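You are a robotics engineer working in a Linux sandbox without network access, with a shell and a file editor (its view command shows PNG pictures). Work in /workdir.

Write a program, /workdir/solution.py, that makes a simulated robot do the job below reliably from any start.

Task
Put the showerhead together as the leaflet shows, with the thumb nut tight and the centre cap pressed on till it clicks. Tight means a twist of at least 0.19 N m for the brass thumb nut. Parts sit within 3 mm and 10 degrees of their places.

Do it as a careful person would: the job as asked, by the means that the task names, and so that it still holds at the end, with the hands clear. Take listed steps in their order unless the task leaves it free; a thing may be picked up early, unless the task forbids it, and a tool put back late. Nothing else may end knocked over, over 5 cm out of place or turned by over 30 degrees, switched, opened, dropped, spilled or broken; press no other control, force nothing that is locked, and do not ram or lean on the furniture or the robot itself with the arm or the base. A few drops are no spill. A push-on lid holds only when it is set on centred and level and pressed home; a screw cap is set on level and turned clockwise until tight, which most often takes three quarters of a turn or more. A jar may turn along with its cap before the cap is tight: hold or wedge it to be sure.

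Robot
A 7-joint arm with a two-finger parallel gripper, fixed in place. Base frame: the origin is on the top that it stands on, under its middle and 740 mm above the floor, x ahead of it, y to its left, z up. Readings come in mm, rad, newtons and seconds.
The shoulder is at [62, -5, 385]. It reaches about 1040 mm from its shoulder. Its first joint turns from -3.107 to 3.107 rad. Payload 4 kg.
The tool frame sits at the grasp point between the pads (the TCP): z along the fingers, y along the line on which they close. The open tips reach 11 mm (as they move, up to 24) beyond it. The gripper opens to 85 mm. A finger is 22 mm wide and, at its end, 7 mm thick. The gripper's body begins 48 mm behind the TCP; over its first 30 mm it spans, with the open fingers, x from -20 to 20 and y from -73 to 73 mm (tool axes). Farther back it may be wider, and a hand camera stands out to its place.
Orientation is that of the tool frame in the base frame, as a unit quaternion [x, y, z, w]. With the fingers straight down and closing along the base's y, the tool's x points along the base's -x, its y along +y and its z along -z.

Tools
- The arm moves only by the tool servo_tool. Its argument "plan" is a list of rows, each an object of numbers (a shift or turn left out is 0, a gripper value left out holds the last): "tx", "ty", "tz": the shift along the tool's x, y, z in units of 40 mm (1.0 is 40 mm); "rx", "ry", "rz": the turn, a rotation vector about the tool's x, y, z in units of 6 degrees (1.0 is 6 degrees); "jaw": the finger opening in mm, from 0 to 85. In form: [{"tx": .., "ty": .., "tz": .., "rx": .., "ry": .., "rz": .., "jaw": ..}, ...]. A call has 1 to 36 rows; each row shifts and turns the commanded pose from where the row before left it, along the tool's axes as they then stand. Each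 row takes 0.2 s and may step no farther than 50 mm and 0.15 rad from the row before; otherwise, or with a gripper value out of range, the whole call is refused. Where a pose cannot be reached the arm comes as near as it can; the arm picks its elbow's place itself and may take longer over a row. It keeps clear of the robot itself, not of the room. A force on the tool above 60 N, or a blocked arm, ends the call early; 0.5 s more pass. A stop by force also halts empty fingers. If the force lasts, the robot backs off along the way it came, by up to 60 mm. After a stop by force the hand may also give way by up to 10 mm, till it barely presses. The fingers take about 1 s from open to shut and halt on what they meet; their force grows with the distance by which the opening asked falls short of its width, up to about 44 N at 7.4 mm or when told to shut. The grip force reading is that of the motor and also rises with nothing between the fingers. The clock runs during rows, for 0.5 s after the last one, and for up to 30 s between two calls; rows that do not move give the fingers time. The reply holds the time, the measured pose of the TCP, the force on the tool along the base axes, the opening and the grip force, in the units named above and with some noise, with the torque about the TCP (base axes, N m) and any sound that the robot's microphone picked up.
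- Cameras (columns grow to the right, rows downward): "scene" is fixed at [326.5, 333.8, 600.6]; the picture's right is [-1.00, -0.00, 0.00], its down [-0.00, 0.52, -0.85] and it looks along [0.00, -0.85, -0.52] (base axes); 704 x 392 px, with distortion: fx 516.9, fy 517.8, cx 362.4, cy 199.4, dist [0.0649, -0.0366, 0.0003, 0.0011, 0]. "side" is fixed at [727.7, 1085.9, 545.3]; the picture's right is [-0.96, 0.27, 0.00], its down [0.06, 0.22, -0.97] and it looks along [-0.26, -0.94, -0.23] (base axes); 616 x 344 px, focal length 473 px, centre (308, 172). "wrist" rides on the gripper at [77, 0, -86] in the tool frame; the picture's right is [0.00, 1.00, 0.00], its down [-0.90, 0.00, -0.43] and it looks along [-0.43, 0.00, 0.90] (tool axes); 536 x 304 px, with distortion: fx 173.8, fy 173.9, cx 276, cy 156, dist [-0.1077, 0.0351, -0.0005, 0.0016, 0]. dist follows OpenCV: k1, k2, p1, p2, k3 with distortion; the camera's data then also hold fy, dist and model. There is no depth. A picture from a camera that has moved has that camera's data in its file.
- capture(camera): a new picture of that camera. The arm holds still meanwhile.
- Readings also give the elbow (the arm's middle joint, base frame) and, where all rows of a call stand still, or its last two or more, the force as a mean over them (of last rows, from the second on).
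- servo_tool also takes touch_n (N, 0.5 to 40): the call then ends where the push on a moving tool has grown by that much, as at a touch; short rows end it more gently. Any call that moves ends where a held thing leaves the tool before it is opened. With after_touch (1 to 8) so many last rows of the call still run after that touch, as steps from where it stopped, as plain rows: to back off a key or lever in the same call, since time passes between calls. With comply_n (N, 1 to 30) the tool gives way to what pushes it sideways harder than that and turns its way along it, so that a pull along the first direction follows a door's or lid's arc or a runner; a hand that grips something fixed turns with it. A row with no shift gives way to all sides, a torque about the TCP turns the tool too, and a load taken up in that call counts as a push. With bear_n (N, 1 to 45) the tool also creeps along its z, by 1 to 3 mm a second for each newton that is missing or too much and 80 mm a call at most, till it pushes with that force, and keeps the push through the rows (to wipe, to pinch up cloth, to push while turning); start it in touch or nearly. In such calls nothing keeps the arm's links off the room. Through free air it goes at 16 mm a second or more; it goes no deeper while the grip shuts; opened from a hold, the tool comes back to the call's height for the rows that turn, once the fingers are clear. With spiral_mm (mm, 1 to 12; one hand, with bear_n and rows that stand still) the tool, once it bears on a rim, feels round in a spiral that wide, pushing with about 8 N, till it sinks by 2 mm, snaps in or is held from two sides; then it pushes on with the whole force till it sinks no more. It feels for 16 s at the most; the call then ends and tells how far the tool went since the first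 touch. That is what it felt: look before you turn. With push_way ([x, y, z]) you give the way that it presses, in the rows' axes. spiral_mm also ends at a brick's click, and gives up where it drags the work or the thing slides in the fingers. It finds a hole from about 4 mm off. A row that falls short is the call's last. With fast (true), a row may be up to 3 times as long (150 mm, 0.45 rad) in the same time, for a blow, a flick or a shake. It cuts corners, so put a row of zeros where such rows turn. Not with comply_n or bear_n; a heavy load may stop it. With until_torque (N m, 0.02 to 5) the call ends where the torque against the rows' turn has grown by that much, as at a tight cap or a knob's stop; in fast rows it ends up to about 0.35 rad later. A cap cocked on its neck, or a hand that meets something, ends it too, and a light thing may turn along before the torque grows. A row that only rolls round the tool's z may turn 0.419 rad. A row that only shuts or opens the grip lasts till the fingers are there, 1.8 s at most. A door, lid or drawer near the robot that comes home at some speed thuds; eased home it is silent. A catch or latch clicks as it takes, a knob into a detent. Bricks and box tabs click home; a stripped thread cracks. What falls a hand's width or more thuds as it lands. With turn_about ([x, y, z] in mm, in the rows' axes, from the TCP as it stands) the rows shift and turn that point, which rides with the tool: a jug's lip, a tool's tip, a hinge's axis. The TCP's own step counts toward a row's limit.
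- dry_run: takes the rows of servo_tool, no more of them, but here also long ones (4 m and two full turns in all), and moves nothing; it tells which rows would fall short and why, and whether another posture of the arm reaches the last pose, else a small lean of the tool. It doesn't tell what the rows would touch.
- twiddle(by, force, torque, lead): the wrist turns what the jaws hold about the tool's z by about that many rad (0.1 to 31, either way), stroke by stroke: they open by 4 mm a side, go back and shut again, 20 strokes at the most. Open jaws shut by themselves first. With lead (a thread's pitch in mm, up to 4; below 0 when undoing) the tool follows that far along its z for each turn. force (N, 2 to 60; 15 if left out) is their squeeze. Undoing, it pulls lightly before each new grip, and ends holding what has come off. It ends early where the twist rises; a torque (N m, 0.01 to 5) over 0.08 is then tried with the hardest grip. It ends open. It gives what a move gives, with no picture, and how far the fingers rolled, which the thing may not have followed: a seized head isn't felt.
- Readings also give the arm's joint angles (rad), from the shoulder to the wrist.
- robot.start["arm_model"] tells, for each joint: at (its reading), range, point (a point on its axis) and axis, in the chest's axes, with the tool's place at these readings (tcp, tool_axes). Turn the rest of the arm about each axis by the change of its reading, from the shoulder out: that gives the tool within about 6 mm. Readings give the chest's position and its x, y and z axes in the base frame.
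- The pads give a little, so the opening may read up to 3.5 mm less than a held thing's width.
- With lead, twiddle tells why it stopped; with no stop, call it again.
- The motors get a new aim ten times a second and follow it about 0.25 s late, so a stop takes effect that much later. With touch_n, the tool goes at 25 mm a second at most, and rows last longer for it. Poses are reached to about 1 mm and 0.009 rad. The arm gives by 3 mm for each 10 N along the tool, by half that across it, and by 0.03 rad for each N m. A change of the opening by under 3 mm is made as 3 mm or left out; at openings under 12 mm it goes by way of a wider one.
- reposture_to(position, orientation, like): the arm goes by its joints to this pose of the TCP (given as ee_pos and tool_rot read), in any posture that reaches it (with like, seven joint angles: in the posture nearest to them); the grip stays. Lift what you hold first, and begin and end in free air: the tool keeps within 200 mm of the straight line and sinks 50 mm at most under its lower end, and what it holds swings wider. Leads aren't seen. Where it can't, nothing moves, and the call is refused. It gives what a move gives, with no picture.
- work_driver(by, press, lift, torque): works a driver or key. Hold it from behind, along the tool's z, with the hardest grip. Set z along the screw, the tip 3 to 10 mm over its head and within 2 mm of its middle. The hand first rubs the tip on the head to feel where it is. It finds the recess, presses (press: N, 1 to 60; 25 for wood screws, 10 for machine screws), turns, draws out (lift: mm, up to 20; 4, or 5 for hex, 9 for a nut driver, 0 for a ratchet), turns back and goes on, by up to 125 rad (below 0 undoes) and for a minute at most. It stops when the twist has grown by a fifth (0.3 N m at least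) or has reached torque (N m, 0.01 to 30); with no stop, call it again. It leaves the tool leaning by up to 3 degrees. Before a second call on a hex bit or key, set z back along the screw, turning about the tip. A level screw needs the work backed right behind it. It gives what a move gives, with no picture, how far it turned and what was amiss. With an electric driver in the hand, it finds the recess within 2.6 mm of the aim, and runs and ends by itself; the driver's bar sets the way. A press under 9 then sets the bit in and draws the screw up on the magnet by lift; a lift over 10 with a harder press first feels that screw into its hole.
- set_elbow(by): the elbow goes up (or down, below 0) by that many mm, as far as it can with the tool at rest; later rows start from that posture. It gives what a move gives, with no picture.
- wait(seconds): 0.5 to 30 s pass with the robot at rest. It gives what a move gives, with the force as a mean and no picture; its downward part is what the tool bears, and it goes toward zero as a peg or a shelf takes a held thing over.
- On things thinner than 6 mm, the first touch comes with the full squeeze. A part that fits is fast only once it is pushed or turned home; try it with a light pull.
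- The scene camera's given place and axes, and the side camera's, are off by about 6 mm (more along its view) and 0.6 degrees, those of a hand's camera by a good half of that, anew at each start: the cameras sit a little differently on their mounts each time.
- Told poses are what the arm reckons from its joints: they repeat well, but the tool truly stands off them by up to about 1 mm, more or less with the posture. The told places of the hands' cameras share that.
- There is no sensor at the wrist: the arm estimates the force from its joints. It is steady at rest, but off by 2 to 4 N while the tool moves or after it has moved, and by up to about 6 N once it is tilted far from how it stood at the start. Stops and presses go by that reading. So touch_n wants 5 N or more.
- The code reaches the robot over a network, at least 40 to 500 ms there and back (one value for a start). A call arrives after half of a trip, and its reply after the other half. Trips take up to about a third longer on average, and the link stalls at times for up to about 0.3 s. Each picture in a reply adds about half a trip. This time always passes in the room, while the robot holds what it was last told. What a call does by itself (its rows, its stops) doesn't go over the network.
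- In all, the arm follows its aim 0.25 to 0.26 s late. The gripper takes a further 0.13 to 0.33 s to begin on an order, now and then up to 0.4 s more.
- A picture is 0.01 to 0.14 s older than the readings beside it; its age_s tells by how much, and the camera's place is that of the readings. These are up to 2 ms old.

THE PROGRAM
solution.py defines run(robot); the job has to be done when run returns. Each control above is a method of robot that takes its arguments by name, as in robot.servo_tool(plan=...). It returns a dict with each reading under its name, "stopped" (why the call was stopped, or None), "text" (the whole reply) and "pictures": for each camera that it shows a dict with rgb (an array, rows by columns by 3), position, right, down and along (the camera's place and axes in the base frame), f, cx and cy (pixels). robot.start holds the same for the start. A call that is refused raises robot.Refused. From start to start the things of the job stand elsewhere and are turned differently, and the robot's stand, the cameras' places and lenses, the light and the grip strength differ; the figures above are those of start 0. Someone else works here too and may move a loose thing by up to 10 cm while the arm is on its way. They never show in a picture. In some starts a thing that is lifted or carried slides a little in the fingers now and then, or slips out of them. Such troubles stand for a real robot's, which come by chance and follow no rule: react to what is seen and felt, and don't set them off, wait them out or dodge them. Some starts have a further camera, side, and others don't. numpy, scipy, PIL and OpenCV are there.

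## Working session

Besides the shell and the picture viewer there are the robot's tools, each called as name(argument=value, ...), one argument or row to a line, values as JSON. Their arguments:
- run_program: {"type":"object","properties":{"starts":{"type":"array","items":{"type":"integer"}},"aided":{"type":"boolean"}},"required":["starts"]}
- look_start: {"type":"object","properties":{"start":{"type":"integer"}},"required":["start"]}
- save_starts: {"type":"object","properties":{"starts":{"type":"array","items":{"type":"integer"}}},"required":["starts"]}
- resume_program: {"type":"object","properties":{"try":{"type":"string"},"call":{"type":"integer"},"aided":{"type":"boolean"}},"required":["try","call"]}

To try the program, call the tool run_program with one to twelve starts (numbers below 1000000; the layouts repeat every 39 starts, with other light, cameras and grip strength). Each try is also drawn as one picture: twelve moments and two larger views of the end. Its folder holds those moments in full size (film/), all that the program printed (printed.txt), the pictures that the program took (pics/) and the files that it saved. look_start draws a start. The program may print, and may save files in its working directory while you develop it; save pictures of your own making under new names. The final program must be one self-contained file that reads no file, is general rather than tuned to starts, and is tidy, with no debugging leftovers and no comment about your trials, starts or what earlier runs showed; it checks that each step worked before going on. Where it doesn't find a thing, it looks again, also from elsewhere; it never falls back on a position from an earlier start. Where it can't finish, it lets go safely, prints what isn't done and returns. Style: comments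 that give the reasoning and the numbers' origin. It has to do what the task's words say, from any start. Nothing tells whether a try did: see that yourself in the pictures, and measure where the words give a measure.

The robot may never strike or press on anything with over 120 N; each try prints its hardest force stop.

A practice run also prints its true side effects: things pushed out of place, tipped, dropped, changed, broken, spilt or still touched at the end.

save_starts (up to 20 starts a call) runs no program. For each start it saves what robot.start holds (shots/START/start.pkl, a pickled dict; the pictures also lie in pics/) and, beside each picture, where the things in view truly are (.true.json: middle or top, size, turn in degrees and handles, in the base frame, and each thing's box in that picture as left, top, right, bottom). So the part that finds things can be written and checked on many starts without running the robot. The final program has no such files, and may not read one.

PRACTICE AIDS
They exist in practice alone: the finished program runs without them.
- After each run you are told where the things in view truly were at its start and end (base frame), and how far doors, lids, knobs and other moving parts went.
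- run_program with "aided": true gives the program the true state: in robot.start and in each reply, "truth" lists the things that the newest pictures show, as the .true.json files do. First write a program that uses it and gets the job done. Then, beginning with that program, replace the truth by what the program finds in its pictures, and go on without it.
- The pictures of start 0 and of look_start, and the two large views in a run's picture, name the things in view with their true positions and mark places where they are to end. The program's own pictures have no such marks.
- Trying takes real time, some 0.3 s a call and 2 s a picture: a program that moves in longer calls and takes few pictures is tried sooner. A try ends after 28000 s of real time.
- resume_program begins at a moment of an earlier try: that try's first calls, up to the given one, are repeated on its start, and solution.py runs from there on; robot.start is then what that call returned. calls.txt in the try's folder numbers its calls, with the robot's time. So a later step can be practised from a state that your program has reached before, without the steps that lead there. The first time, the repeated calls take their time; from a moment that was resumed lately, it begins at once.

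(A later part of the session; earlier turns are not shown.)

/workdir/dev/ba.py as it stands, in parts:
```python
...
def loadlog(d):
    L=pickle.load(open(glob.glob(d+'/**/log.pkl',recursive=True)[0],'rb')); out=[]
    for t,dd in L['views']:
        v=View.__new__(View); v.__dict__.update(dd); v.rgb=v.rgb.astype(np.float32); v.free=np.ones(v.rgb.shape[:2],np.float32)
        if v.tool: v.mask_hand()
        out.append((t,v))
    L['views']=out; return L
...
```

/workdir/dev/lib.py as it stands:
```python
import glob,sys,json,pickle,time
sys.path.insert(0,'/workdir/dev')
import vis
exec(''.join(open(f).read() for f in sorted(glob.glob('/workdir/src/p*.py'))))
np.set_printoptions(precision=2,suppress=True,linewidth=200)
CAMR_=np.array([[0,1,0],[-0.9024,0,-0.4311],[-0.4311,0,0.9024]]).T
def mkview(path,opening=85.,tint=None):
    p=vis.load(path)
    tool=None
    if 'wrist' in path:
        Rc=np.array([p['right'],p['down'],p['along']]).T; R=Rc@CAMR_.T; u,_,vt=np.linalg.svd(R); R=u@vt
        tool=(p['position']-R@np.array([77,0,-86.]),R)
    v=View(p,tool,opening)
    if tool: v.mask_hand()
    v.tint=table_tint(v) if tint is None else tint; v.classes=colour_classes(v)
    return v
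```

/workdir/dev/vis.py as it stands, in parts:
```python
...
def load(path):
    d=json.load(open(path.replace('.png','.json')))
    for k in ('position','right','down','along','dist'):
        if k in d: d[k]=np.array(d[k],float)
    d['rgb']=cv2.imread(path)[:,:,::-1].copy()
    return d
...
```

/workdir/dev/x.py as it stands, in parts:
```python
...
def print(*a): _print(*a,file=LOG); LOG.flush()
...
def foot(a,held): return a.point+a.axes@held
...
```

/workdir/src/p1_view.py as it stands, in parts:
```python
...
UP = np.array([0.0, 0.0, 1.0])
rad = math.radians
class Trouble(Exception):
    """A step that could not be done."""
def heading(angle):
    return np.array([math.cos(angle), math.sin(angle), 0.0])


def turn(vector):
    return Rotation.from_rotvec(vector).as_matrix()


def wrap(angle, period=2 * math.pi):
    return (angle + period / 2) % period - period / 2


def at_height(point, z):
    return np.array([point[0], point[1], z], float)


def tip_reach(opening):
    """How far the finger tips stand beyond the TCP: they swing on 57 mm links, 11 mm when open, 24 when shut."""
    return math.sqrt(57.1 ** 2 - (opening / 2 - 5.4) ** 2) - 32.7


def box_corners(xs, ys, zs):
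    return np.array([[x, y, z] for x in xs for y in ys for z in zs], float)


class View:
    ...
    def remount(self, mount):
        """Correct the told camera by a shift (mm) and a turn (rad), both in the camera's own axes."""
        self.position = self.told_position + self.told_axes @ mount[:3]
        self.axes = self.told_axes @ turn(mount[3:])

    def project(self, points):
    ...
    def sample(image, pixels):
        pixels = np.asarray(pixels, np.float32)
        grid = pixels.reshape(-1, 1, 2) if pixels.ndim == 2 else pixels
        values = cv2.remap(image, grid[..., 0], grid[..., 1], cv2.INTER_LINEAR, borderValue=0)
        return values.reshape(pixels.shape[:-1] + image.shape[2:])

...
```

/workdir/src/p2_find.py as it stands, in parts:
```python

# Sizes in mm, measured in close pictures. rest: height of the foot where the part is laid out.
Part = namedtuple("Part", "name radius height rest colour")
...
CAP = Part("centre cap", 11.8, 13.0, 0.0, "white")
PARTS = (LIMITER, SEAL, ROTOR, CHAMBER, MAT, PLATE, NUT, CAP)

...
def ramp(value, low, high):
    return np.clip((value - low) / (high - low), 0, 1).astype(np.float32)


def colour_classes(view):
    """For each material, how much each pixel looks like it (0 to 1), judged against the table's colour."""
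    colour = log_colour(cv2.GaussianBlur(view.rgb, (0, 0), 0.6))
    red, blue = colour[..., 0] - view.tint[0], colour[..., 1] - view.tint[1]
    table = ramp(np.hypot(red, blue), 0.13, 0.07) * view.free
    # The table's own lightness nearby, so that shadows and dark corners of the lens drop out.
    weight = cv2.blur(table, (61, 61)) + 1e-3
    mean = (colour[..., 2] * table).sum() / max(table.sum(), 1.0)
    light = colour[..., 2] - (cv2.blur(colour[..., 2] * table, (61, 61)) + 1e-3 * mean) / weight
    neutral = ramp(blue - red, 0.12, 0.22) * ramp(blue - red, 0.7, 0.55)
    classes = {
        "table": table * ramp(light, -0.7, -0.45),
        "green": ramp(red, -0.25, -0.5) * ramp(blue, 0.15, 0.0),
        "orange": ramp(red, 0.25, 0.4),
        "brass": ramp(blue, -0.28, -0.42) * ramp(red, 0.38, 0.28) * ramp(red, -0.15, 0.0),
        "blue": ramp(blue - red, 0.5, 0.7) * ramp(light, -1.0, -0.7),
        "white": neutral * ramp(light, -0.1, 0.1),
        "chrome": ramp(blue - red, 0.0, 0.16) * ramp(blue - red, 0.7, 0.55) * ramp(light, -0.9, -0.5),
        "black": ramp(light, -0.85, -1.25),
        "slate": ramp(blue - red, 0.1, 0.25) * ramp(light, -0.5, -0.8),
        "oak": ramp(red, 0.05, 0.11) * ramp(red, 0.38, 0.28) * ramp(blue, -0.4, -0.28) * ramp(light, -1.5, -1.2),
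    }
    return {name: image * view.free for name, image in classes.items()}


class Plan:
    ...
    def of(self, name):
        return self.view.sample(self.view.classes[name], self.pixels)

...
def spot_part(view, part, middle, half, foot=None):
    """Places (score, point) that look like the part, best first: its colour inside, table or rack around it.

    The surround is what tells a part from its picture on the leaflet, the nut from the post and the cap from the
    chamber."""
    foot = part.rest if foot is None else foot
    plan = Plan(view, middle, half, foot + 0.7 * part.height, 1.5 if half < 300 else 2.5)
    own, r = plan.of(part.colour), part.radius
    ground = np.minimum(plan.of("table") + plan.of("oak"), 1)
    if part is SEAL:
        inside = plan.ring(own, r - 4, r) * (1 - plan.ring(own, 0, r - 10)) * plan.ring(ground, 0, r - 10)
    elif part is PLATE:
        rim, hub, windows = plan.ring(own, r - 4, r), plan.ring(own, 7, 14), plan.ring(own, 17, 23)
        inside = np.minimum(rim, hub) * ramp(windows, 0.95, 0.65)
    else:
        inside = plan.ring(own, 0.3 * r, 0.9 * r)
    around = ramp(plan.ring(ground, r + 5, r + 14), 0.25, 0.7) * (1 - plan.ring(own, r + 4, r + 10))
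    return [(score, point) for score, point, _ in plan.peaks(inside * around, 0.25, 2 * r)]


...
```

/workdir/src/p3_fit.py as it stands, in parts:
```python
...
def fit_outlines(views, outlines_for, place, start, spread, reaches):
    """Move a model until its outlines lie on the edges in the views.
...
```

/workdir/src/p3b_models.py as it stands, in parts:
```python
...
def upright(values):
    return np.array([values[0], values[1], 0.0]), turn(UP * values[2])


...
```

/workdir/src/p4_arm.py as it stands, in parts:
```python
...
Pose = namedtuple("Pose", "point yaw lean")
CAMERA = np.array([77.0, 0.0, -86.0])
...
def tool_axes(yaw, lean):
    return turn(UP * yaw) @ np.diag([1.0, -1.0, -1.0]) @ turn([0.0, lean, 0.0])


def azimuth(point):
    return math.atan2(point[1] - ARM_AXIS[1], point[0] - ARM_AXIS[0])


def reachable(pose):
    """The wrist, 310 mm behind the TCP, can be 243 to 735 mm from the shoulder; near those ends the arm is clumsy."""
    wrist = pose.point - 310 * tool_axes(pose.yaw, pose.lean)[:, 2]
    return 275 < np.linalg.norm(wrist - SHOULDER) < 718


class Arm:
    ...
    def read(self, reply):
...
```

```bash
cd /workdir; cat > dev/t4.py <<'EOF'
exec(open('/workdir/dev/ba.py').read().split("D0=dict")[0])
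ref=pickle.load(open('dev/mounts.pkl','rb'))
def calib(V,B,by):
    for v in V: v.remount(np.zeros(6))
    f=fit_outlines(V[:1],cradle_outlines,upright,[*B[:2],by],[30,30,.2],[10,6,3,2])
    def place(x):
        for v in V: v.remount(x[3:])
        return upright(x)
    return fit_outlines(V,body_outlines,place,[*f.values,0,0,0,0,0,0],[10,10,.1,3,3,4,.006,.006,.006],[7,5,3,2,2])
def lever(x,z):
    # where a point on the tool axis at z beyond the TCP is seen, relative to truth
    c=(np.array([0,0,z])-CAMERA)@CAMR_
    return CAMR_@(x[3:6]+turn(x[6:])@c-c)
for name,sub in [('all',range(10)),('0,1,3,5,7',[0,1,3,5,7]),('0,2,4,6',[0,2,4,6]),('0,2,3,5,7',[0,2,3,5,7]),('0,1,4,5,6',[0,1,4,5,6]),('0,2,3,4,6,7',[0,2,3,4,6,7]),('0,2,4,6,8',[0,2,4,6,8])]:
    print(name)
    for k,s in enumerate((4,0,9,12,13,35)):
        L=loadlog(f'runs/006_start{s}'); V=[v for t,v in L['views'] if t in('body','survey')]
        t=time.time(); f=calib([V[i] for i in sub],L['B'],L['by']); x=f.values; r=ref[k]
        print('  ',s,x[:2]-r[:2],round(math.degrees(x[2]-r[2]),2),x[3:6]-r[3:6],np.degrees(x[6:]-r[6:]),'lever',lever(x,20)-lever(r,20),lever(x,130)-lever(r,130),round(f.share,2),round(f.error,2),round(time.time()-t,1))
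EOF
python3 dev/t4.py
```

```text
all
   4 [-0.02 -0.02] -0.03 [ 0.03 -0.49  0.75] [-0.02 -0.02  0.03] lever [ 0.07 -0.03  0.86] [ 0.03 -0.03  0.86] 0.95 0.15 0.4
   0 [-0.01 -0.06] -0.04 [ 0.  -0.5  0.8] [-0.02 -0.01  0.03] lever [ 0.07 -0.03  0.91] [ 0.04 -0.03  0.91] 0.97 0.17 0.4
   9 [-0.05 -0.07] -0.09 [ 0.31 -0.51  0.65] [-0.02 -0.09  0.06] lever [0.14 0.09 0.77] [ 0.09 -0.01  0.77] 0.91 0.21 0.4
   12 [ 0.03 -0.07] -0.02 [ 0.15 -0.56  0.66] [-0.03 -0.04  0.  ] lever [0.16 0.07 0.79] [0.09 0.01 0.79] 0.95 0.19 0.4
   13 [-0.    0.03] -0.05 [ 0.06 -0.55  0.72] [-0.05 -0.03  0.04] lever [ 0.1  -0.01  0.82] [ 0.01 -0.03  0.82] 0.95 0.15 0.4
   35 [-0.01 -0.06] 0.01 [ 0.01 -0.46  0.78] [-0.01  0.   -0.02] lever [0.05 0.02 0.89] [0.03 0.   0.89] 0.96 0.2 0.4
0,1,3,5,7
   4 [0.02 0.06] -0.29 [ 0.02 -0.37  0.84] [-0.   -0.12  0.29] lever [-0.03 -0.38  0.92] [-0.04 -0.35  0.92] 0.97 0.13 0.2
   0 [-0.08 -0.14] -0.06 [-0.09 -0.45  0.98] [0.02 0.01 0.07] lever [ 0.02 -0.08  1.1 ] [ 0.05 -0.    1.1 ] 0.98 0.14 0.2
   9 [-0.32 -0.2 ] -0.04 [ 0.43 -0.99  0.33] [-0.1  -0.05  0.03] lever [0.56 0.3  0.59] [0.37 0.24 0.58] 0.98 0.18 0.2
   12 [ 0.15 -0.36] 0.35 [-0.1  -0.75  0.6 ] [-0.02  0.17 -0.3 ] lever [0.38 0.39 0.83] [0.34 0.44 0.83] 0.98 0.15 0.2
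   13 [-0.02 -0.12] 0.22 [-0.41 -0.27  0.78] [ 0.01  0.17 -0.15] lever [-0.08  0.03  0.83] [-0.06  0.2   0.83] 0.97 0.14 0.2
   35 [-0.05 -0.17] 0.21 [-0.14 -0.35  0.79] [ 0.02  0.11 -0.15] lever [0.02 0.17 0.9 ] [0.06 0.23 0.9 ] 0.97 0.18 0.2
0,2,4,6
   4 [-0.24 -0.07] -0.27 [ 0.29 -0.62  0.84] [-0.04 -0.1   0.26] lever [ 0.12 -0.04  0.97] [ 0.04 -0.01  0.96] 0.96 0.14 0.2
   0 [0.04 0.05] 0.09 [-0.4  -0.4   0.96] [-0.    0.09 -0.06] lever [-0.06 -0.17  1.03] [-0.07 -0.07  1.03] 0.96 0.14 0.2
   9 [-0.19 -0.11] -0.44 [0.65 0.28 1.37] [ 0.14 -0.25  0.37] lever [-0.6  -0.06  1.3 ] [-0.33 -0.19  1.3 ] 0.95 0.16 0.2
   12 [-0.18  0.13] -0.32 [ 0.62 -0.23  0.82] [-0.01 -0.18  0.25] lever [-0.18  0.11  0.82] [-0.2  -0.01  0.82] 0.98 0.15 0.2
   13 [0.03 0.09] -0.15 [ 0.33 -0.56  0.64] [-0.02 -0.09  0.12] lever [0.19 0.07 0.79] [0.14 0.   0.79] 0.96 0.13 0.2
   35 [-0.01  0.12] 0.0 [-0.19 -0.43  1.23] [-0.    0.04  0.02] lever [-0.15 -0.1   1.29] [-0.16 -0.01  1.29] 0.97 0.16 0.2
0,2,3,5,7
   4 [0.   0.08] -0.33 [ 0.12 -0.46  0.81] [-0.02 -0.16  0.31] lever [ 0.04 -0.36  0.91] [ 0.01 -0.38  0.91] 0.97 0.13 0.2
   0 [-0.13 -0.14] 0.03 [-0.09 -0.42  1.02] [ 0.02  0.04 -0.03] lever [-0.01  0.01  1.13] [0.04 0.07 1.13] 0.98 0.14 0.2
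   9 [-0.09 -0.15] -0.09 [ 0.49 -0.33  0.81] [ 0.05 -0.12  0.06] lever [0.04 0.2  0.94] [0.13 0.04 0.94] 0.93 0.21 0.2
   12 [ 0.2  -0.19] 0.1 [ 0.11 -0.69  0.59] [-0.01  0.05 -0.09] lever [0.36 0.25 0.82] [0.35 0.26 0.82] 0.98 0.15 0.2
   13 [-0.1  -0.04] -0.0 [-0.05 -0.41  0.79] [-0.02  0.03  0.02] lever [0.   0.01 0.87] [-0.02  0.07  0.87] 0.97 0.13 0.2
   35 [-0.06 -0.18] 0.26 [-0.12 -0.5   0.84] [-0.01  0.12 -0.22] lever [0.07 0.25 0.96] [0.05 0.29 0.96] 0.97 0.17 0.2
0,1,4,5,6
   4 [-0.25 -0.07] -0.4 [ 0.6  -0.35  0.98] [ 0.   -0.2   0.37] lever [-0.1   0.    1.04] [-0.1  -0.04  1.04] 0.96 0.14 0.2
   0 [0.01 0.02] -0.21 [ 0.29 -0.42  0.98] [-0.01 -0.11  0.17] lever [-0.05 -0.04  1.06] [-0.07 -0.09  1.06] 0.97 0.14 0.2
   9 [-0.17 -0.02] -0.3 [ 0.54 -0.22  1.  ] [ 0.04 -0.18  0.24] lever [-0.17  0.04  1.05] [-0.09 -0.07  1.05] 0.97 0.15 0.2
   12 [-0.08  0.13] 0.31 [-0.52 -0.03  1.16] [ 0.05  0.17 -0.27] lever [-0.39 -0.02  1.13] [-0.29  0.05  1.12] 0.98 0.15 0.2
   13 [0.13 0.08] 0.25 [-0.67 -0.45  0.81] [ 0.02  0.21 -0.18] lever [ 0.1  -0.13  0.95] [0.14 0.08 0.95] 0.96 0.14 0.2
   35 [0.08 0.1 ] -0.01 [ 0.   -0.12  1.14] [ 0.05 -0.    0.02] lever [-0.3  -0.01  1.15] [-0.2  -0.01  1.15] 0.96 0.18 0.2
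0,2,3,4,6,7
   4 [-0.03 -0.03] -0.01 [-0.19 -0.6   0.86] [-0.04  0.05  0.01] lever [ 0.11 -0.09  0.98] [0.03 0.   0.98] 0.96 0.14 0.2
   0 [-0.08 -0.09] -0.1 [-0.1  -0.4   0.88] [ 0.   -0.    0.09] lever [-0.02 -0.14  0.97] [-0.01 -0.08  0.97] 0.97 0.14 0.2
   9 [-0.1  -0.11] -0.26 [ 0.38 -0.13  0.83] [ 0.05 -0.15  0.19] lever [-0.14 -0.04  0.88] [-0.03 -0.15  0.88] 0.91 0.2 0.3
   12 [ 0.07 -0.01] -0.06 [ 0.09 -0.53  0.54] [-0.02 -0.01  0.02] lever [0.2  0.06 0.68] [0.15 0.06 0.68] 0.95 0.19 0.2
   13 [-0.04  0.05] -0.12 [ 0.16 -0.43  0.79] [-0.   -0.05  0.08] lever [0.04 0.   0.9 ] [ 0.04 -0.02  0.9 ] 0.96 0.14 0.2
   35 [-0.07 -0.04] -0.05 [-0.16 -0.54  0.99] [-0.01  0.03  0.05] lever [ 0.04 -0.12  1.11] [ 0.01 -0.03  1.11] 0.97 0.16 0.2
0,2,4,6,8
   4 [-0.05 -0.07] -0.07 [ 0.06 -0.55  0.75] [-0.03 -0.01  0.07] lever [0.12 0.   0.87] [0.06 0.03 0.87] 0.96 0.16 0.2
   0 [ 0.07 -0.  ] 0.05 [-0.32 -0.26  0.68] [-0.01  0.06 -0.04] lever [-0.07 -0.16  0.71] [-0.08 -0.09  0.71] 0.96 0.16 0.2
   9 [ 0.23 -0.04] 0.11 [-0.12  0.47  0.98] [ 0.14  0.01 -0.13] lever [-0.59 -0.04  0.87] [-0.32 -0.12  0.87] 0.92 0.18 0.2
   12 [-0.16  0.14] -0.25 [ 0.42 -0.15  0.75] [-0.01 -0.13  0.22] lever [-0.2   0.04  0.74] [-0.22 -0.    0.74] 0.98 0.16 0.2
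   13 [0.07 0.1 ] -0.12 [ 0.21 -0.57  0.47] [-0.04 -0.06  0.12] lever [0.24 0.02 0.62] [0.17 0.   0.62] 0.95 0.14 0.2
   35 [0.02 0.06] -0.02 [-0.09 -0.26  0.93] [-0.    0.01  0.02] lever [-0.17 -0.07  0.95] [-0.18 -0.03  0.95] 0.96 0.18 0.2
```

```bash
cd /workdir; cat dev/e3.py dev/e5.py dev/e6.py | head -80; cat runs/016_start4/log.txt | tail -30; tail -5 runs/016_start4/calls.txt; cat runs/018_start4/log.txt | tail -30
```

```text
def run(robot):
    a=Arm(robot)
    B=np.array([319,-460.,0]); y0=rad(100)
    def cam(c,yaw,t):
        R=down(yaw,rad(t)); p=np.array(c,float)-R@CAM
        a.move([p[0],p[1],160],R); a.move(p,R); a.say('cam'); a.shot(); a.move([p[0],p[1],160],R)
    cam(B+hd(rad(190))*20+hd(y0)*15+[0,0,118],y0,20)
    cam(np.array([293,-359,75])+hd(rad(190))*15,rad(190),20)
    cam(np.array([293,-359,75])+hd(rad(260))*15,rad(260),20)
    cam(np.array([208,-365,70])+hd(rad(260))*15,rad(260),20)
    cam(np.array([114,-313,60])+hd(rad(260))*55,rad(260),35)
    p=np.array([319,-460,150.]); a.move(p,down(y0)); a.say('fine')
    for i in range(2): a.servo([dict(tx=0)]*3); a.say('rest')
    for d in [(.3,0,0)]*4+[(-.3,0,0)]*4+[(0,.3,0)]*4+[(0,-.3,0)]*4+[(0,0,-1)]*3:
        p=p+d; a.move(p); a.say(str(d))
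    for i in range(5):
        a.move(a.cp+p-a.pos); print(a.pos-p); 
    for w in (85,60,40,26,13,0):
        a.jaw(w); a.say('jaw'); a.shot()
    print(robot.dry_run(plan=a.rows(np.array([436,-737,30.]),down(y0),step=1000))['text'])
    print(robot.dry_run(plan=a.rows(np.array([436,-737,30.]),down(y0),step=1000)).keys())
def run(robot):
    a=Arm(robot); a.mount=np.array(M4[3:]); B=np.array([*M4[:2],0]); by=M4[2]
    held=pick(a,LIMITER,(293,-359),by+rad(30),0,12.5,xoff=3)
    S=B+turn(UP*by)@SOCKET
    over(a,held,at_height(S,100),by,0)
    over(a,held,S+UP*4,by,0,step=15); inhand(a,LIMITER,held); say(a,'above')
    for i in range(8):
        ok=shift(a,[0,0,-2],step=1,touch_n=6); say(a,'d'); print(foot(a,held)-S)
        if not ok: break
    bear(a,10); print(foot(a,held)-S)
    bear(a,20); print(foot(a,held)-S)
    inhand(a,LIMITER,held)
    a.set_jaw(22); say(a,'open'); shift(a,[0,0,70],step=15); a.look()
    held=pick(a,SEAL,(358,-602),rad(-60),0,1.0,squeeze=2)
    say(a,'seal')
def run(robot):
    a=Arm(robot); a.mount=np.array(M4[3:]); B=np.array([*M4[:2],0]); by=M4[2]
    held=pick(a,LIMITER,(293,-359),by+rad(30),0,8,xoff=3)
    S=B+turn(UP*by)@SOCKET
    over(a,held,at_height(S,100),by,0); say(a,'over')
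    over(a,held,S+UP*4,by,0,step=15); inhand(a,LIMITER,held); say(a,'above')
    feel(a,held,S,20)
    inhand(a,LIMITER,held)
    a.set_jaw(22); say(a,'open'); look(a,'limiter'); shift(a,[0,0,70],step=15); look(a,'limiter')
    c,v=approach(a,SEAL,(358,-602),rad(-60),0,1.0)
    for j in (56,53,50,46):
        a.set_jaw(j); say(a,f'jaw{j}'); look(a,'seal')
    a.set_jaw(53); held=(c-a.point)@a.axes
    shift(a,[0,0,25],step=10); say(a,'up'); inhand(a,SEAL,held)
-17.9 -0.3 [0.08, 0.09] t 613.0 p [ 318.6 -459.9  101.2] e [ 0.32 -1.27  1.2 ] F [ 0.26 -4.18 -1.45] Tz 0.09 w 25.2 g 35.6 
      85.0 [318.0, -459.0, 77.0]
-26.2 -0.0 [0.17, 0.14] t 616.0 p [ 318.5 -460.   101.2] e [ 0.22 -1.37  1.2 ] F [ 0.47 -4.36 -0.37] Tz 0.14 w 25.2 g 36.2 
      77.0 [318.0, -459.0, 77.0]
-35.0 -0.2 [0.18, 0.17] t 619.1 p [ 318.5 -459.9  101.2] e [ 0.22 -1.27  1.2 ] F [ 1.86 -4.77 -1.22] Tz 0.17 w 25.2 g 35.4 
      69.0 [318.0, -459.0, 77.0]
-43.8 -0.4 [0.1, 0.1] t 622.2 p [ 318.3 -460.   101.1] e [ 0.02 -1.37  1.1 ] F [ 2.23 -4.57 -0.45] Tz 0.1 w 25.2 g 35.7 
      60.0 [318.0, -459.0, 77.0]
-52.1 -0.1 [0.22, 0.2] t 625.2 p [ 318.2 -460.   101.1] e [-0.08 -1.37  1.1 ] F [ 1.49 -4.78 -0.59] Tz 0.2 w 25.2 g 35.3 
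      53.0 [318.0, -459.0, 77.0]
-60.7 -0.1 [0.25, 0.24] t 628.3 p [ 318.1 -460.   101.1] e [-0.18 -1.37  1.1 ] F [ 1.17 -5.37 -1.71] Tz 0.24 w 25.2 g 36.4 
      45.0 [318.0, -459.0, 77.0]
-69.2 -0.0 [0.26, 0.23] t 631.3 p [ 318. -460.  101.] e [-0.28 -1.37  1.  ] F [ 1.35 -3.98 -1.22] Tz 0.23 w 25.2 g 35.7 
      36.0 [318.0, -459.0, 77.0]
-78.0 -0.2 [0.15, 0.08] t 634.4 p [ 317.9 -459.9  101. ] e [-0.38 -1.27  1.  ] F [ 0.35 -5.73 -0.52] Tz 0.08 w 25.2 g 36.3 
      28.0 [318.0, -459.0, 77.0]
-86.3 0.1 [0.21, 0.21] t 637.6 p [ 317.9 -459.7  101. ] e [-0.38 -1.07  1.  ] F [ 1.93 -3.37  0.29] Tz 0.21 w 25.2 g 35.6 
      21.0 [318.0, -459.0, 77.0]
-95.2 -0.2 [0.31, 0.29] t 640.7 p [ 317.9 -459.6  100.9] e [-0.38 -0.97  0.9 ] F [ 1.81 -3.02 -0.37] Tz 0.29 w 25.2 g 35.9 
      13.0 [318.0, -459.0, 77.0]
-103.5 0.1 [0.24, 0.22] t 643.8 p [ 318.  -459.4  101. ] e [-0.28 -0.77  1.  ] F [ 0.93 -0.79 -1.28] Tz 0.22 w 25.6 g 35.8 
      6.0 [318.0, -459.0, 77.0]
-112.3 -0.2 [0.34, 0.32] t 646.9 p [ 317.9 -459.6  100.9] e [-0.38 -0.97  0.9 ] F [ 1.34 -0.73 -1.41] Tz 0.32 w 25.6 g 36.1 
      0.0 [318.0, -459.0, 77.0]
-120.8 0.0 [0.32, 0.3] t 650.1 p [ 318.4 -458.7  100.7] e [ 0.12 -0.07  0.7 ] F [ 1.35 -0.83  0.05] Tz 0.3 w 26.0 g 36.0 
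      -1.0 [318.0, -459.0, 77.0]
-129.6 -0.2 [0.28, 0.27] t 653.2 p [ 318.7 -458.7  100.8] e [ 0.42 -0.07  0.8 ] F [ 2.42 -0.14  0.42] Tz 0.27 w 25.6 g 35.3 
      -1.0 [318.0, -459.0, 77.0]
open t 654.9 p [ 318.4 -458.7  100.7] e [ 0.12 -0.07  0.7 ] F [ 1.98 -0.12  0.25] Tz 0.23 w 38.4 g 0.1 
   truth {'name': 'brass thumb nut', 'centre': [318.0, -459.0, 77.0], 'size': [26.0, 26.0, 10.0], 'yaw': -1.0, 'tilt': 0, 'foot_top_z': [72.0, 82.0]} tcp [ 318.4 -458.7  100.7]
456 651.2 s servo_tool
457 652.2 s servo_tool
458 653.2 s servo_tool
459 654.9 s servo_tool
460 655.2 s capture
inhand [-0.01  0.2  28.4 ] exp [ 114.1  -311.81    0.  ] [ 3.36  0.68 -0.01] 0.32 0.45 [-26.3    0.24  33.1 ] 0.62 0.43
up t 677.6 p [ 114.  -311.4  141.6] e [0.24 0.75 1.6 ] F [ 2.6  1.  -0.4] Tz 0.01 w 23.9 g 35.1 
   truth {'name': 'white centre cap', 'centre': [115.0, -312.0, 119.0], 'size': [24.0, 24.0, 13.0], 'yaw': 27.0, 'tilt': 0, 'foot_top_z': [113.0, 126.0]} tcp [ 114.  -311.4  141.6]
inhand [-0.01  0.2  28.4 ] exp [ 113.81 -311.49  113.2 ] [ 2.48 -0.65 -0.  ] 0.44 0.15 [-9.69 -1.23 13.5 ] 0.61 0.23
over t 681.3 p [ 318.3 -458.4  128.4] e [ 0.73  0.02 -0.32] F [ 2.6 -0.4 -1.5] Tz 0.06 w 23.9 g 34.9 
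   truth {'name': 'white centre cap', 'centre': [319.0, -459.0, 106.0], 'size': [24.0, 24.0, 13.0], 'yaw': 27.0, 'tilt': 0, 'foot_top_z': [100.0, 113.0]} tcp [ 318.3 -458.4  128.4]
inhand [-0.01  0.2  28.4 ] exp [ 318.1  -458.41  100.  ] [ 0.88 -0.95 -0.  ] 0.56 0.18 [-1.2  -0.96  3.5 ] 0.81 0.08
[-0.984, 0.834, 0.126, 1.559, -0.136, 0.757, 0.086]
over t 685.8 p [ 318.2 -458.7  120.2] e [ 0.6  -0.12 -0.28] F [ 2.5 -0.8 -0.8] Tz 0.1 w 23.9 g 34.9 
[-0.39 -0.18 89.7 ] t 686.8 p [ 318.1 -458.8  118.1] e [ 0.5  -0.22 -0.38] F [ 3.1 -1.3 -0.6] Tz 0.07 w 23.9 g 35.6 
[-0.39  0.12 87.7 ] t 687.7 p [ 318.1 -458.5  116.1] e [ 0.5   0.08 -0.38] F [ 2.6 -1.3 -0.4] Tz 0.24 w 23.9 g 35.0 
[-0.29 -0.08 85.1 ] t 688.7 p [ 318.2 -458.7  113.5] e [ 0.6  -0.12 -0.98] F [ 1.9 -1.6 -0.9] Tz 0.22 w 23.9 g 35.8 
[-0.27 -0.45 83.9 ] t 689.6 p [ 318.2 -459.   112.3] e [ 0.6  -0.42 -0.18] F [ 2.3 -1.8  0.8] Tz 0.25 w 23.9 g 35.0 
[-0.17 -0.45 83.9 ] t 690.6 p [ 318.3 -459.   112.3] e [ 0.7  -0.42  1.82] F [ 1.8 -1.2  3.4] Tz 0.24 w 23.9 g 35.6 
[-0.17 -0.65 83.8 ] t 691.5 p [ 318.3 -459.2  112.2] e [ 0.7  -0.62  3.72] F [ 1.1 -0.2  7.1] Tz 0.23 w 23.9 g 35.7 
[-0.7 -0.2 83.2] t 692.5 p [ 317.8 -458.7  111.6] e [ 0.2  -0.12  5.12] F [0.  0.4 9.1] Tz 0.33 w 23.9 g 35.2 ['heard: snap']
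[-0.67 -0.15 83.2 ] t 693.4 p [ 317.8 -458.7  111.6] e [ 0.2  -0.12  7.12] F [-0.3  2.4 13. ] Tz 0.32 w 23.9 g 34.9 
[-0.67 -0.15 83.2 ] t 694.4 p [ 317.8 -458.7  111.6] e [ 0.2  -0.12  9.12] F [-1.   3.6 16.8] Tz 0.33 w 23.9 g 35.0 
[-0.67 -0.15 83.2 ] t 695.4 p [ 317.8 -458.7  111.6] e [ 0.2  -0.12 11.12] F [-1.7  4.9 20.4] Tz 0.36 w 23.9 g 35.4 
[-0.67 -0.15 83.2 ] t 696.3 p [ 317.8 -458.7  111.6] e [ 0.2  -0.12 13.12] F [-2.2  5.7 23.7] Tz 0.34 w 23.9 g 35.2 
[-0.67 -0.15 83.2 ] t 697.2 p [ 317.8 -458.7  111.6] e [ 0.2  -0.12 15.12] F [-3.1  7.2 27.9] Tz 0.3 w 23.9 g 35.5 
[-0.67 -0.25 83.2 ] t 698.2 p [ 317.8 -458.8  111.6] e [ 0.2  -0.22 17.12] F [-3.8  8.4 31.5] Tz 0.31 w 23.9 g 35.1 
[-0.67 -0.25 83.1 ] t 699.1 p [ 317.8 -458.8  111.5] e [ 0.2  -0.22 19.02] F [-4.5  9.6 35.2] Tz 0.32 w 23.9 g 35.2 
   truth {'name': 'white centre cap', 'centre': [318.0, -460.0, 90.0], 'size': [24.0, 24.0, 13.0], 'yaw': 27.0, 'tilt': 0, 'foot_top_z': [83.0, 96.0]} tcp [ 317.8 -458.8  111.5]
inhand [-0.01  0.2  28.4 ] exp [ 317.61 -458.89   83.1 ] [ 0.56 -0.52  0.  ] 0.61 0.25 [-2.4  -0.39  4.98] 0.93 0.14
[-0.65 -0.33 83.1 ] t 700.6 p [ 317.8 -458.8  111.5] e [ 0.2  -0.22  8.02] F [-0.6  1.9 14.3] Tz 0.32 w 23.9 g 35.1 
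[-0.67 -0.25 83.1 ] t 701.5 p [ 317.8 -458.8  111.5] e [ 0.2  -0.22  6.02] F [-0.1  1.9 11.1] Tz 0.36 w 23.9 g 35.2 
[-0.67 -0.25 83.1 ] t 702.5 p [ 317.8 -458.8  111.5] e [ 0.2  -0.22  4.02] F [0.6 0.7 7.3] Tz 0.35 w 23.9 g 34.4 
open t 705.8 p [ 317.8 -458.8  111.5] e [ 0.2  -0.22  8.02] F [ 2.21 -1.49 -0.97] Tz 0.3 w 39.6 g 0.1 
   truth {'name': 'white centre cap', 'centre': [318.0, -459.0, 90.0], 'size': [24.0, 24.0, 13.0], 'yaw': 26.0, 'tilt': 0, 'foot_top_z': [83.0, 96.0]} tcp [ 318.5 -458.6  163.1]
```

View /workdir/dev/m12.png

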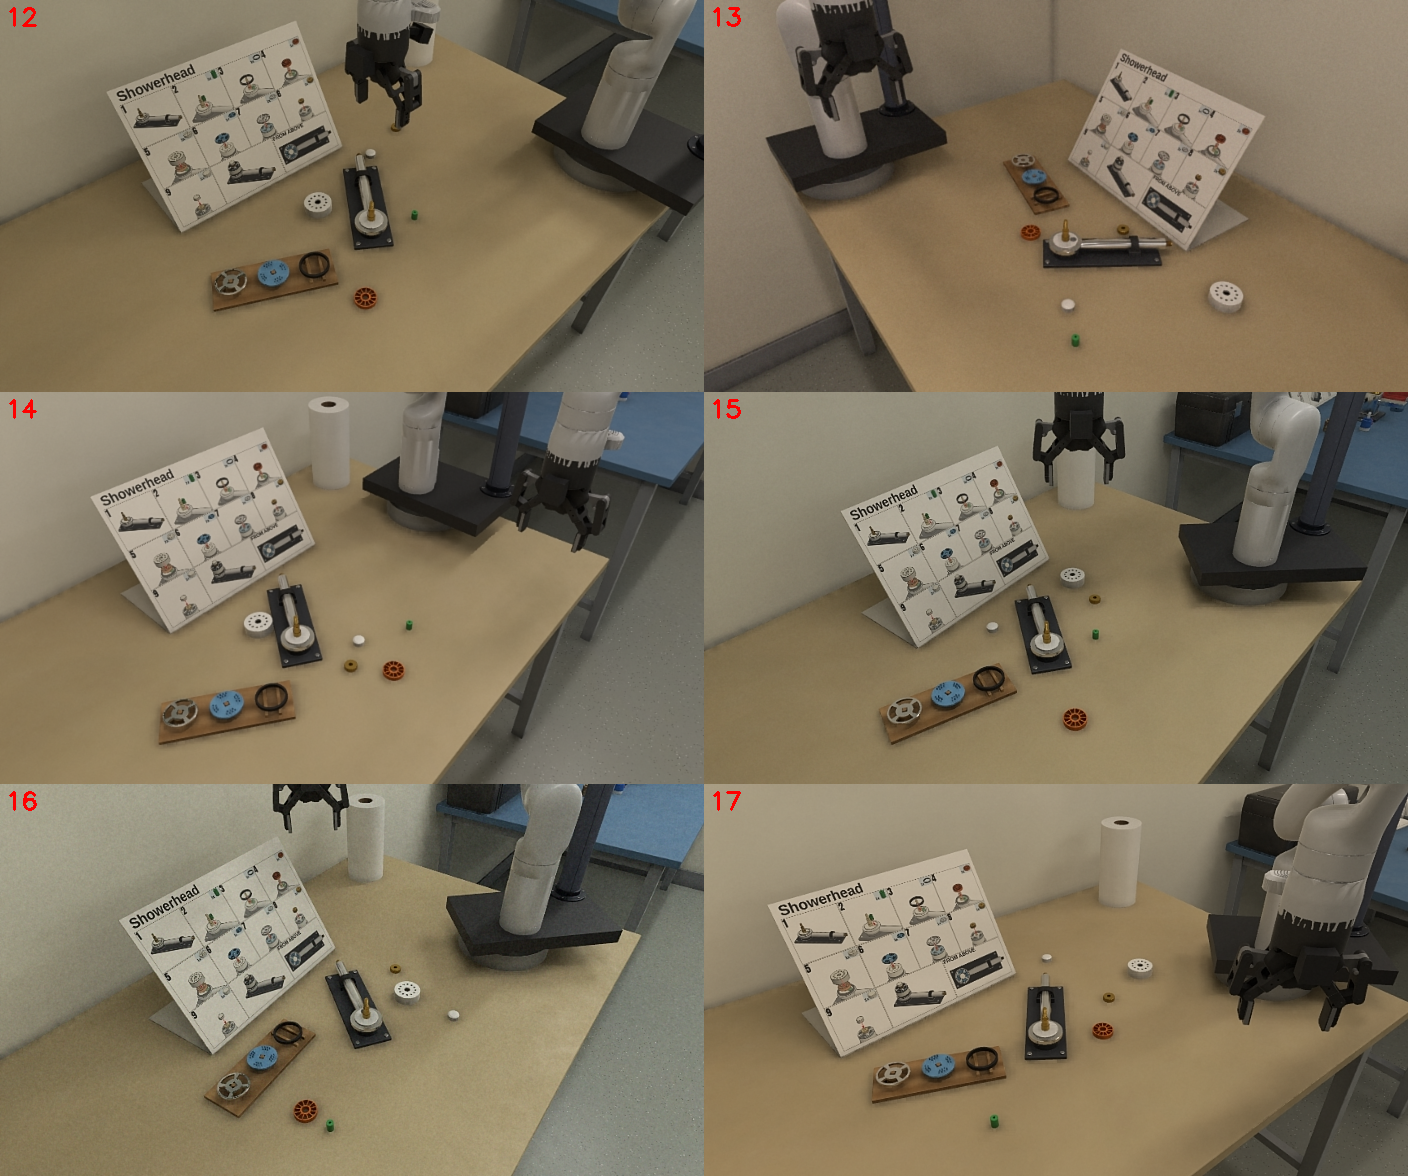

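```bash
cd /workdir; python3 - <<'EOF'
import re
s=open('src/p2_find.py').read()
old=s[s.index('# Sizes in mm'):s.index('PARTS = (')]
new='''# Sizes in mm, measured in close pictures and by touch. rest: height of the foot where the part is laid out. depth: how
# far above its foot the finger tips end. seat: height of its foot in the finished showerhead. feel: the opening at
# which both tips, astride the post, come down on its top.
Part = namedtuple("Part", "name colour radius height rest depth seat feel")
LIMITER = Part("flow limiter", "green", 6.3, 19.0, 0.0, 7.0, 31.0, 0.0)
SEAL = Part("seal", "black", 29.0, 8.0, 16.0, 2.0, 35.0, 47.0)
ROTOR = Part("rotor", "orange", 21.3, 10.0, 0.0, 2.0, 50.3, 24.0)
CHAMBER = Part("spray chamber", "white", 28.8, 21.0, 0.0, 8.0, 43.0, 30.0)
MAT = Part("nozzle mat", "blue", 28.7, 4.0, 20.0, 0.5, 64.0, 18.0)
PLATE = Part("face plate", "chrome", 28.9, 4.0, 20.0, 0.5, 68.0, 18.0)
NUT = Part("thumb nut", "brass", 12.2, 10.0, 0.0, 2.5, 72.0, 13.0)
CAP = Part("centre cap", "white", 11.8, 13.0, 0.0, 3.0, 83.2, 0.0)
'''
s=s.replace(old,new)
s=s.replace('''"black": ramp(light, -0.85, -1.25),''','''"black": ramp(light, -0.65, -0.95) * ramp(red, 0.08, 0.03),''')
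open('src/p2_find.py','w').write(s)
EOF
cat > src/p5_plan.py <<'EOF'


# TCP heights. At HIGH the hand clears everything on the table (the leaflet is 237 mm tall); at LOW it clears the body
# and, over any place in front of the leaflet, the leaflet too.
HIGH, LOW = 290.0, 150.0
LEANS = np.radians([0, 4, -4, 8, -8, 12, -12, 16, -16, 20, -20, 24, -24, 28, 32, 36, 40])
YAWS = np.radians(np.arange(0, 360, 5))
SEAL_GRIP, SEAL_FREE = 38.0, 24.0

# A part in the hand: its foot in the tool's frame, the hand's lean, the opening read, and how the part's square hole
# stands to the hand's yaw.
Hold = namedtuple("Hold", "part foot lean width quarter")


def wrist_turn(pose):
    """About what the last joint reads at this pose: 0 with the camera on the far side of the hand."""
    return wrap(pose.yaw - azimuth(pose.point - 310 * tool_axes(pose.yaw, pose.lean)[:, 2]))


def comfortable(pose):
    return reachable(pose) and abs(wrist_turn(pose)) < rad(135)


def raised(pose, by):
    return pose._replace(point=pose.point + by * UP)


def viewpoint(target, z):
    """A pose at height z with the target 15 degrees off the tool's axis in the picture, well clear of the fingers."""
    yaw = azimuth(target)
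    for lean in LEANS:
        camera = tool_axes(yaw, lean) @ CAMERA
        ahead = camera @ heading(yaw) + (z + camera[2]) * math.tan(lean - rad(15))
        pose = Pose(at_height(target - ahead * heading(yaw), z), yaw, lean)
        if reachable(pose):
            return pose
    return None


def tips_at(point, yaw, lean, opening):
    """The pose that puts the point midway between the finger tips."""
    return Pose(point - tip_reach(opening) * tool_axes(yaw, lean)[:, 2], yaw, lean)


def grip_pose(part, foot, yaw, lean):
    """A leaning finger ends in a slanting edge, 22 mm long. Its low corner has to clear the table, so a part that lies
    there is taken nearer to that corner."""
    slope, half = abs(math.tan(lean)), 11 * math.cos(lean)
    lowest = 0.8 - foot[2]
    span = float(np.clip((part.depth - lowest) / max(slope, 1e-6), 5.0, half))
    depth = max(part.depth, lowest + span * slope)
    tips = foot + math.copysign(half - span, lean) * heading(yaw) + (depth + (half - span) * slope) * UP
    return tips_at(tips, yaw, lean, SEAL_GRIP if part is SEAL else 2 * part.radius)


def hand_points(opening):
    """Points on the outside of finger tips, links, camera and the box opposite to it, in the tool's frame."""
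    half, tip = opening / 2, tip_reach(opening)
    return np.vstack([box_corners((-13, 0, 13), (-half - 10, -half - 4, half + 4, half + 10), (tip - 3, tip - 14)),
                      box_corners((-16, 0, 16), (-half - 20, half + 20), (tip - 24,)),
                      box_corners((-22, 0, 22), (-half - 34, half + 34), (tip - 45,)),
                      box_corners((60, 80, 100), (-22, 0, 22), (-66,)),
                      box_corners((-60,), (-25, 0, 25), (-60,))])


def crowding(views, pose, opening):
    """How many of the hand's points may be inside something: a point is free if some view shows ground behind it."""
    points = pose.point + hand_points(opening) @ tool_axes(pose.yaw, pose.lean).T
    free = np.max([view.sample(view.classes["ground"], view.project(points)) for view in views], axis=0)
    return float((1 - free).sum())


def choose_grip(part, foot, opening, views, tried):
    """The grip that is least crowded, then least leaning, then easiest on the wrist, and unlike those that failed."""
    options = []
    for yaw in YAWS:
        for lean in LEANS:
            pose = grip_pose(part, foot, yaw, lean)
            if comfortable(pose) and reachable(raised(pose, 60)):
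                cost = crowding(views, pose, opening) + abs(lean) / rad(4) + abs(wrist_turn(pose)) / rad(90)
                cost += sum(8 * max(math.cos(2 * (yaw - old)), 0) for old in tried)
                options.append((cost, pose))
                break
    if not options:
        raise Trouble(f"the {part.name} is out of reach")
    return min(options, key=lambda option: option[0])[1]


def carrying(hold, foot, yaw):
    """The pose that brings the held part's foot to this point."""
    return Pose(foot - tool_axes(yaw, hold.lean) @ hold.foot, yaw, hold.lean)
EOF
python3 - <<'EOF'
s=open('/workdir/src/p2_find.py').read()
s=s.replace('''    return {name: image * view.free for name, image in classes.items()}''','''    classes["ground"] = np.minimum(classes["table"] + classes["oak"], 1)
    return {name: image * view.free for name, image in classes.items()}''')
s=s.replace('''    own, r = plan.of(part.colour), part.radius
    ground = np.minimum(plan.of("table") + plan.of("oak"), 1)
''','''    own, ground, r = plan.of(part.colour), plan.of("ground"), part.radius
''')
open('/workdir/src/p2_find.py','w').write(s)
EOF
cat dev/t2.py dev/t3.py; grep -n "heard" -r runs/*/log.txt | head; python3 - <<'EOF'
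import pickle
s=pickle.load(open('/workdir/shots/0/start.pkl','rb')); print({k:(type(v).__name__) for k,v in s.items()}); print(s['text'][:1500])
EOF
```

```text
exec(open('/workdir/dev/ba.py').read().split("if __name__")[0])
def draw(v,outs,o,A,c,h,s=None):
    px=v.project(o); h=int(h); x0,y0=int(px[0])-h,int(px[1])-h; k=300/(2*h)
    M=np.array([[k,0,-(x0)*k],[0,k,-(y0)*k]]); im=cv2.warpAffine(vis.gain(v.rgb),M,(300,300),flags=cv2.INTER_CUBIC)
    for ol in outs:
        if len(ol.points):
            for p in v.project(o+ol.points@A.T): cv2.circle(im,(int((p[0]-x0)*k),int((p[1]-y0)*k)),1,(255,0,255),-1)
    return im
if __name__=='__main__':
  tiles=[]
  for s in (4,0,9,12,13,35):
    L=loadlog(f'runs/006_start{s}'); V=[v for t,v in L['views'] if t in('body','survey')]
    def place(x,V=V):
        for v in V: v.remount(x[3:])
        return upright(x)
    f=fit_outlines(V[:1],cradle_outlines,upright,[*L['B'][:2],L['by']],[30,30,.2],[10,6,3,2])
    f=fit_outlines(V,body_outlines,place,[*f.values,0,0,0,0,0,0],[10,10,.1,3,3,4,.006,.006,.006],[7,5,3,2,2]); print(s,f)
    tr=json.load(open(f'shots/{s}/pics/000_scene.true.json'))['things']
    for t,v in L['views']:
        for p,T in zip(PARTS,tr):
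            if p.name==t:
                v.remount(f.values[3:]); v.classes=colour_classes(v)
                c=spot_part(v,p,T['centre'],100)
                if not c: print('none',t); continue
                g=fit_part([v],p,at_height(c[0][1],p.rest),[10,10,.01]); g2=fit_part([v],p,g.values,[10,10,20])
                q=quarter_heading(v,p,g.values) if p in(MAT,PLATE) else None
                print('  ',t[-6:].rjust(6),[round(x[0],2) for x in c],g.values[:2]-T['centre'][:2],round(g.share,2),round(g.error,2),'| z',(g2.values-g.values)[2].round(1),round(g2.error,2),q and (round(math.degrees(wrap(q[0]-rad(T['yaw']),math.pi/2)),1),round(q[1],2)) or '')
                if s in(0,12,13): tiles.append(draw(v,part_outlines(p,v.position-g.values),g.values,np.eye(3),None,p.radius*1.2+8))
  vis.save('dev/a.png',cv2.resize(vis.grid(tiles,8),None,fx=.75,fy=.75,interpolation=cv2.INTER_AREA))
exec(open('/workdir/dev/ba.py').read().split("if __name__")[0])
for s in (4,0,9,12,13,35):
    L=loadlog(f'runs/006_start{s}'); tr=json.load(open(f'shots/{s}/pics/000_scene.true.json'))['things']
    V=[v for t,v in L['views'] if t in('body','survey')]
    def place(x,V=V):
        for v in V: v.remount(x[3:])
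        return upright(x)
    f=fit_outlines(V[:1],cradle_outlines,upright,[*L['B'][:2],L['by']],[30,30,.2],[10,6,3,2])
    f=fit_outlines(V,body_outlines,place,[*f.values,0,0,0,0,0,0],[10,10,.1,3,3,4,.006,.006,.006],[7,5,3,2,2])
    if s==4: print(list(f.values.round(5)))
    v=dict(L['views'])['seal']; v.remount(f.values[3:])
    g=fit_part([v],SEAL,[*tr[1]['centre'][:2],16],[10,10,.01]); g2=fit_part([v],SEAL,g.values,[10,10,10])
    C=log_colour(v.rgb); tab=np.median(C[np.hypot(*(C[...,:2]-v.tint).transpose(2,0,1))<0.05],0)
    print(s,g.share,g.error,g2.values[2],[ (np.median(v.sample(C,v.project(circle(g.values+8*UP,r,0).points)),0)-tab) for r in (18,27,35)])
runs/018_start4/log.txt:21:[-0.7 -0.2 83.2] t 692.5 p [ 317.8 -458.7  111.6] e [ 0.2  -0.12  5.12] F [0.  0.4 9.1] Tz 0.33 w 23.9 g 35.2 ['heard: snap']
{'stopped': 'NoneType', 'text': 'str', 'time': 'float', 'ee_pos': 'list', 'tool_rot': 'list', 'wrist_force': 'list', 'wrist_torque': 'list', 'gripper_width': 'float', 'gripper_force': 'float', 'joint angles': 'list', 'elbow': 'list', 'chest position': 'list', 'chest axes': 'list', 'pictures': 'dict', 'arm_model': 'dict'}
time: 0.0
ee_pos: [476.3, -108.6, 328.3]
tool_rot: [0.0, 1.0, 0.0, 0.0]
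wrist_force: [0.0, 0.0, 0.0]
wrist_torque: [0.0, 0.0, 0.0]
gripper_width: 85.3
gripper_force: 0.1
joint angles: [0.408, 0.482, 0.984, 1.696, -0.428, 1.196, -2.456]
elbow: [246.9, 72.1, 755.0]
chest position: [-0.0, 0.1, 384.8]
chest axes: [[1.0, 0.0, 0.0], [0.0, 1.0, 0.0], [0.0, 0.0, 1.0]]
```

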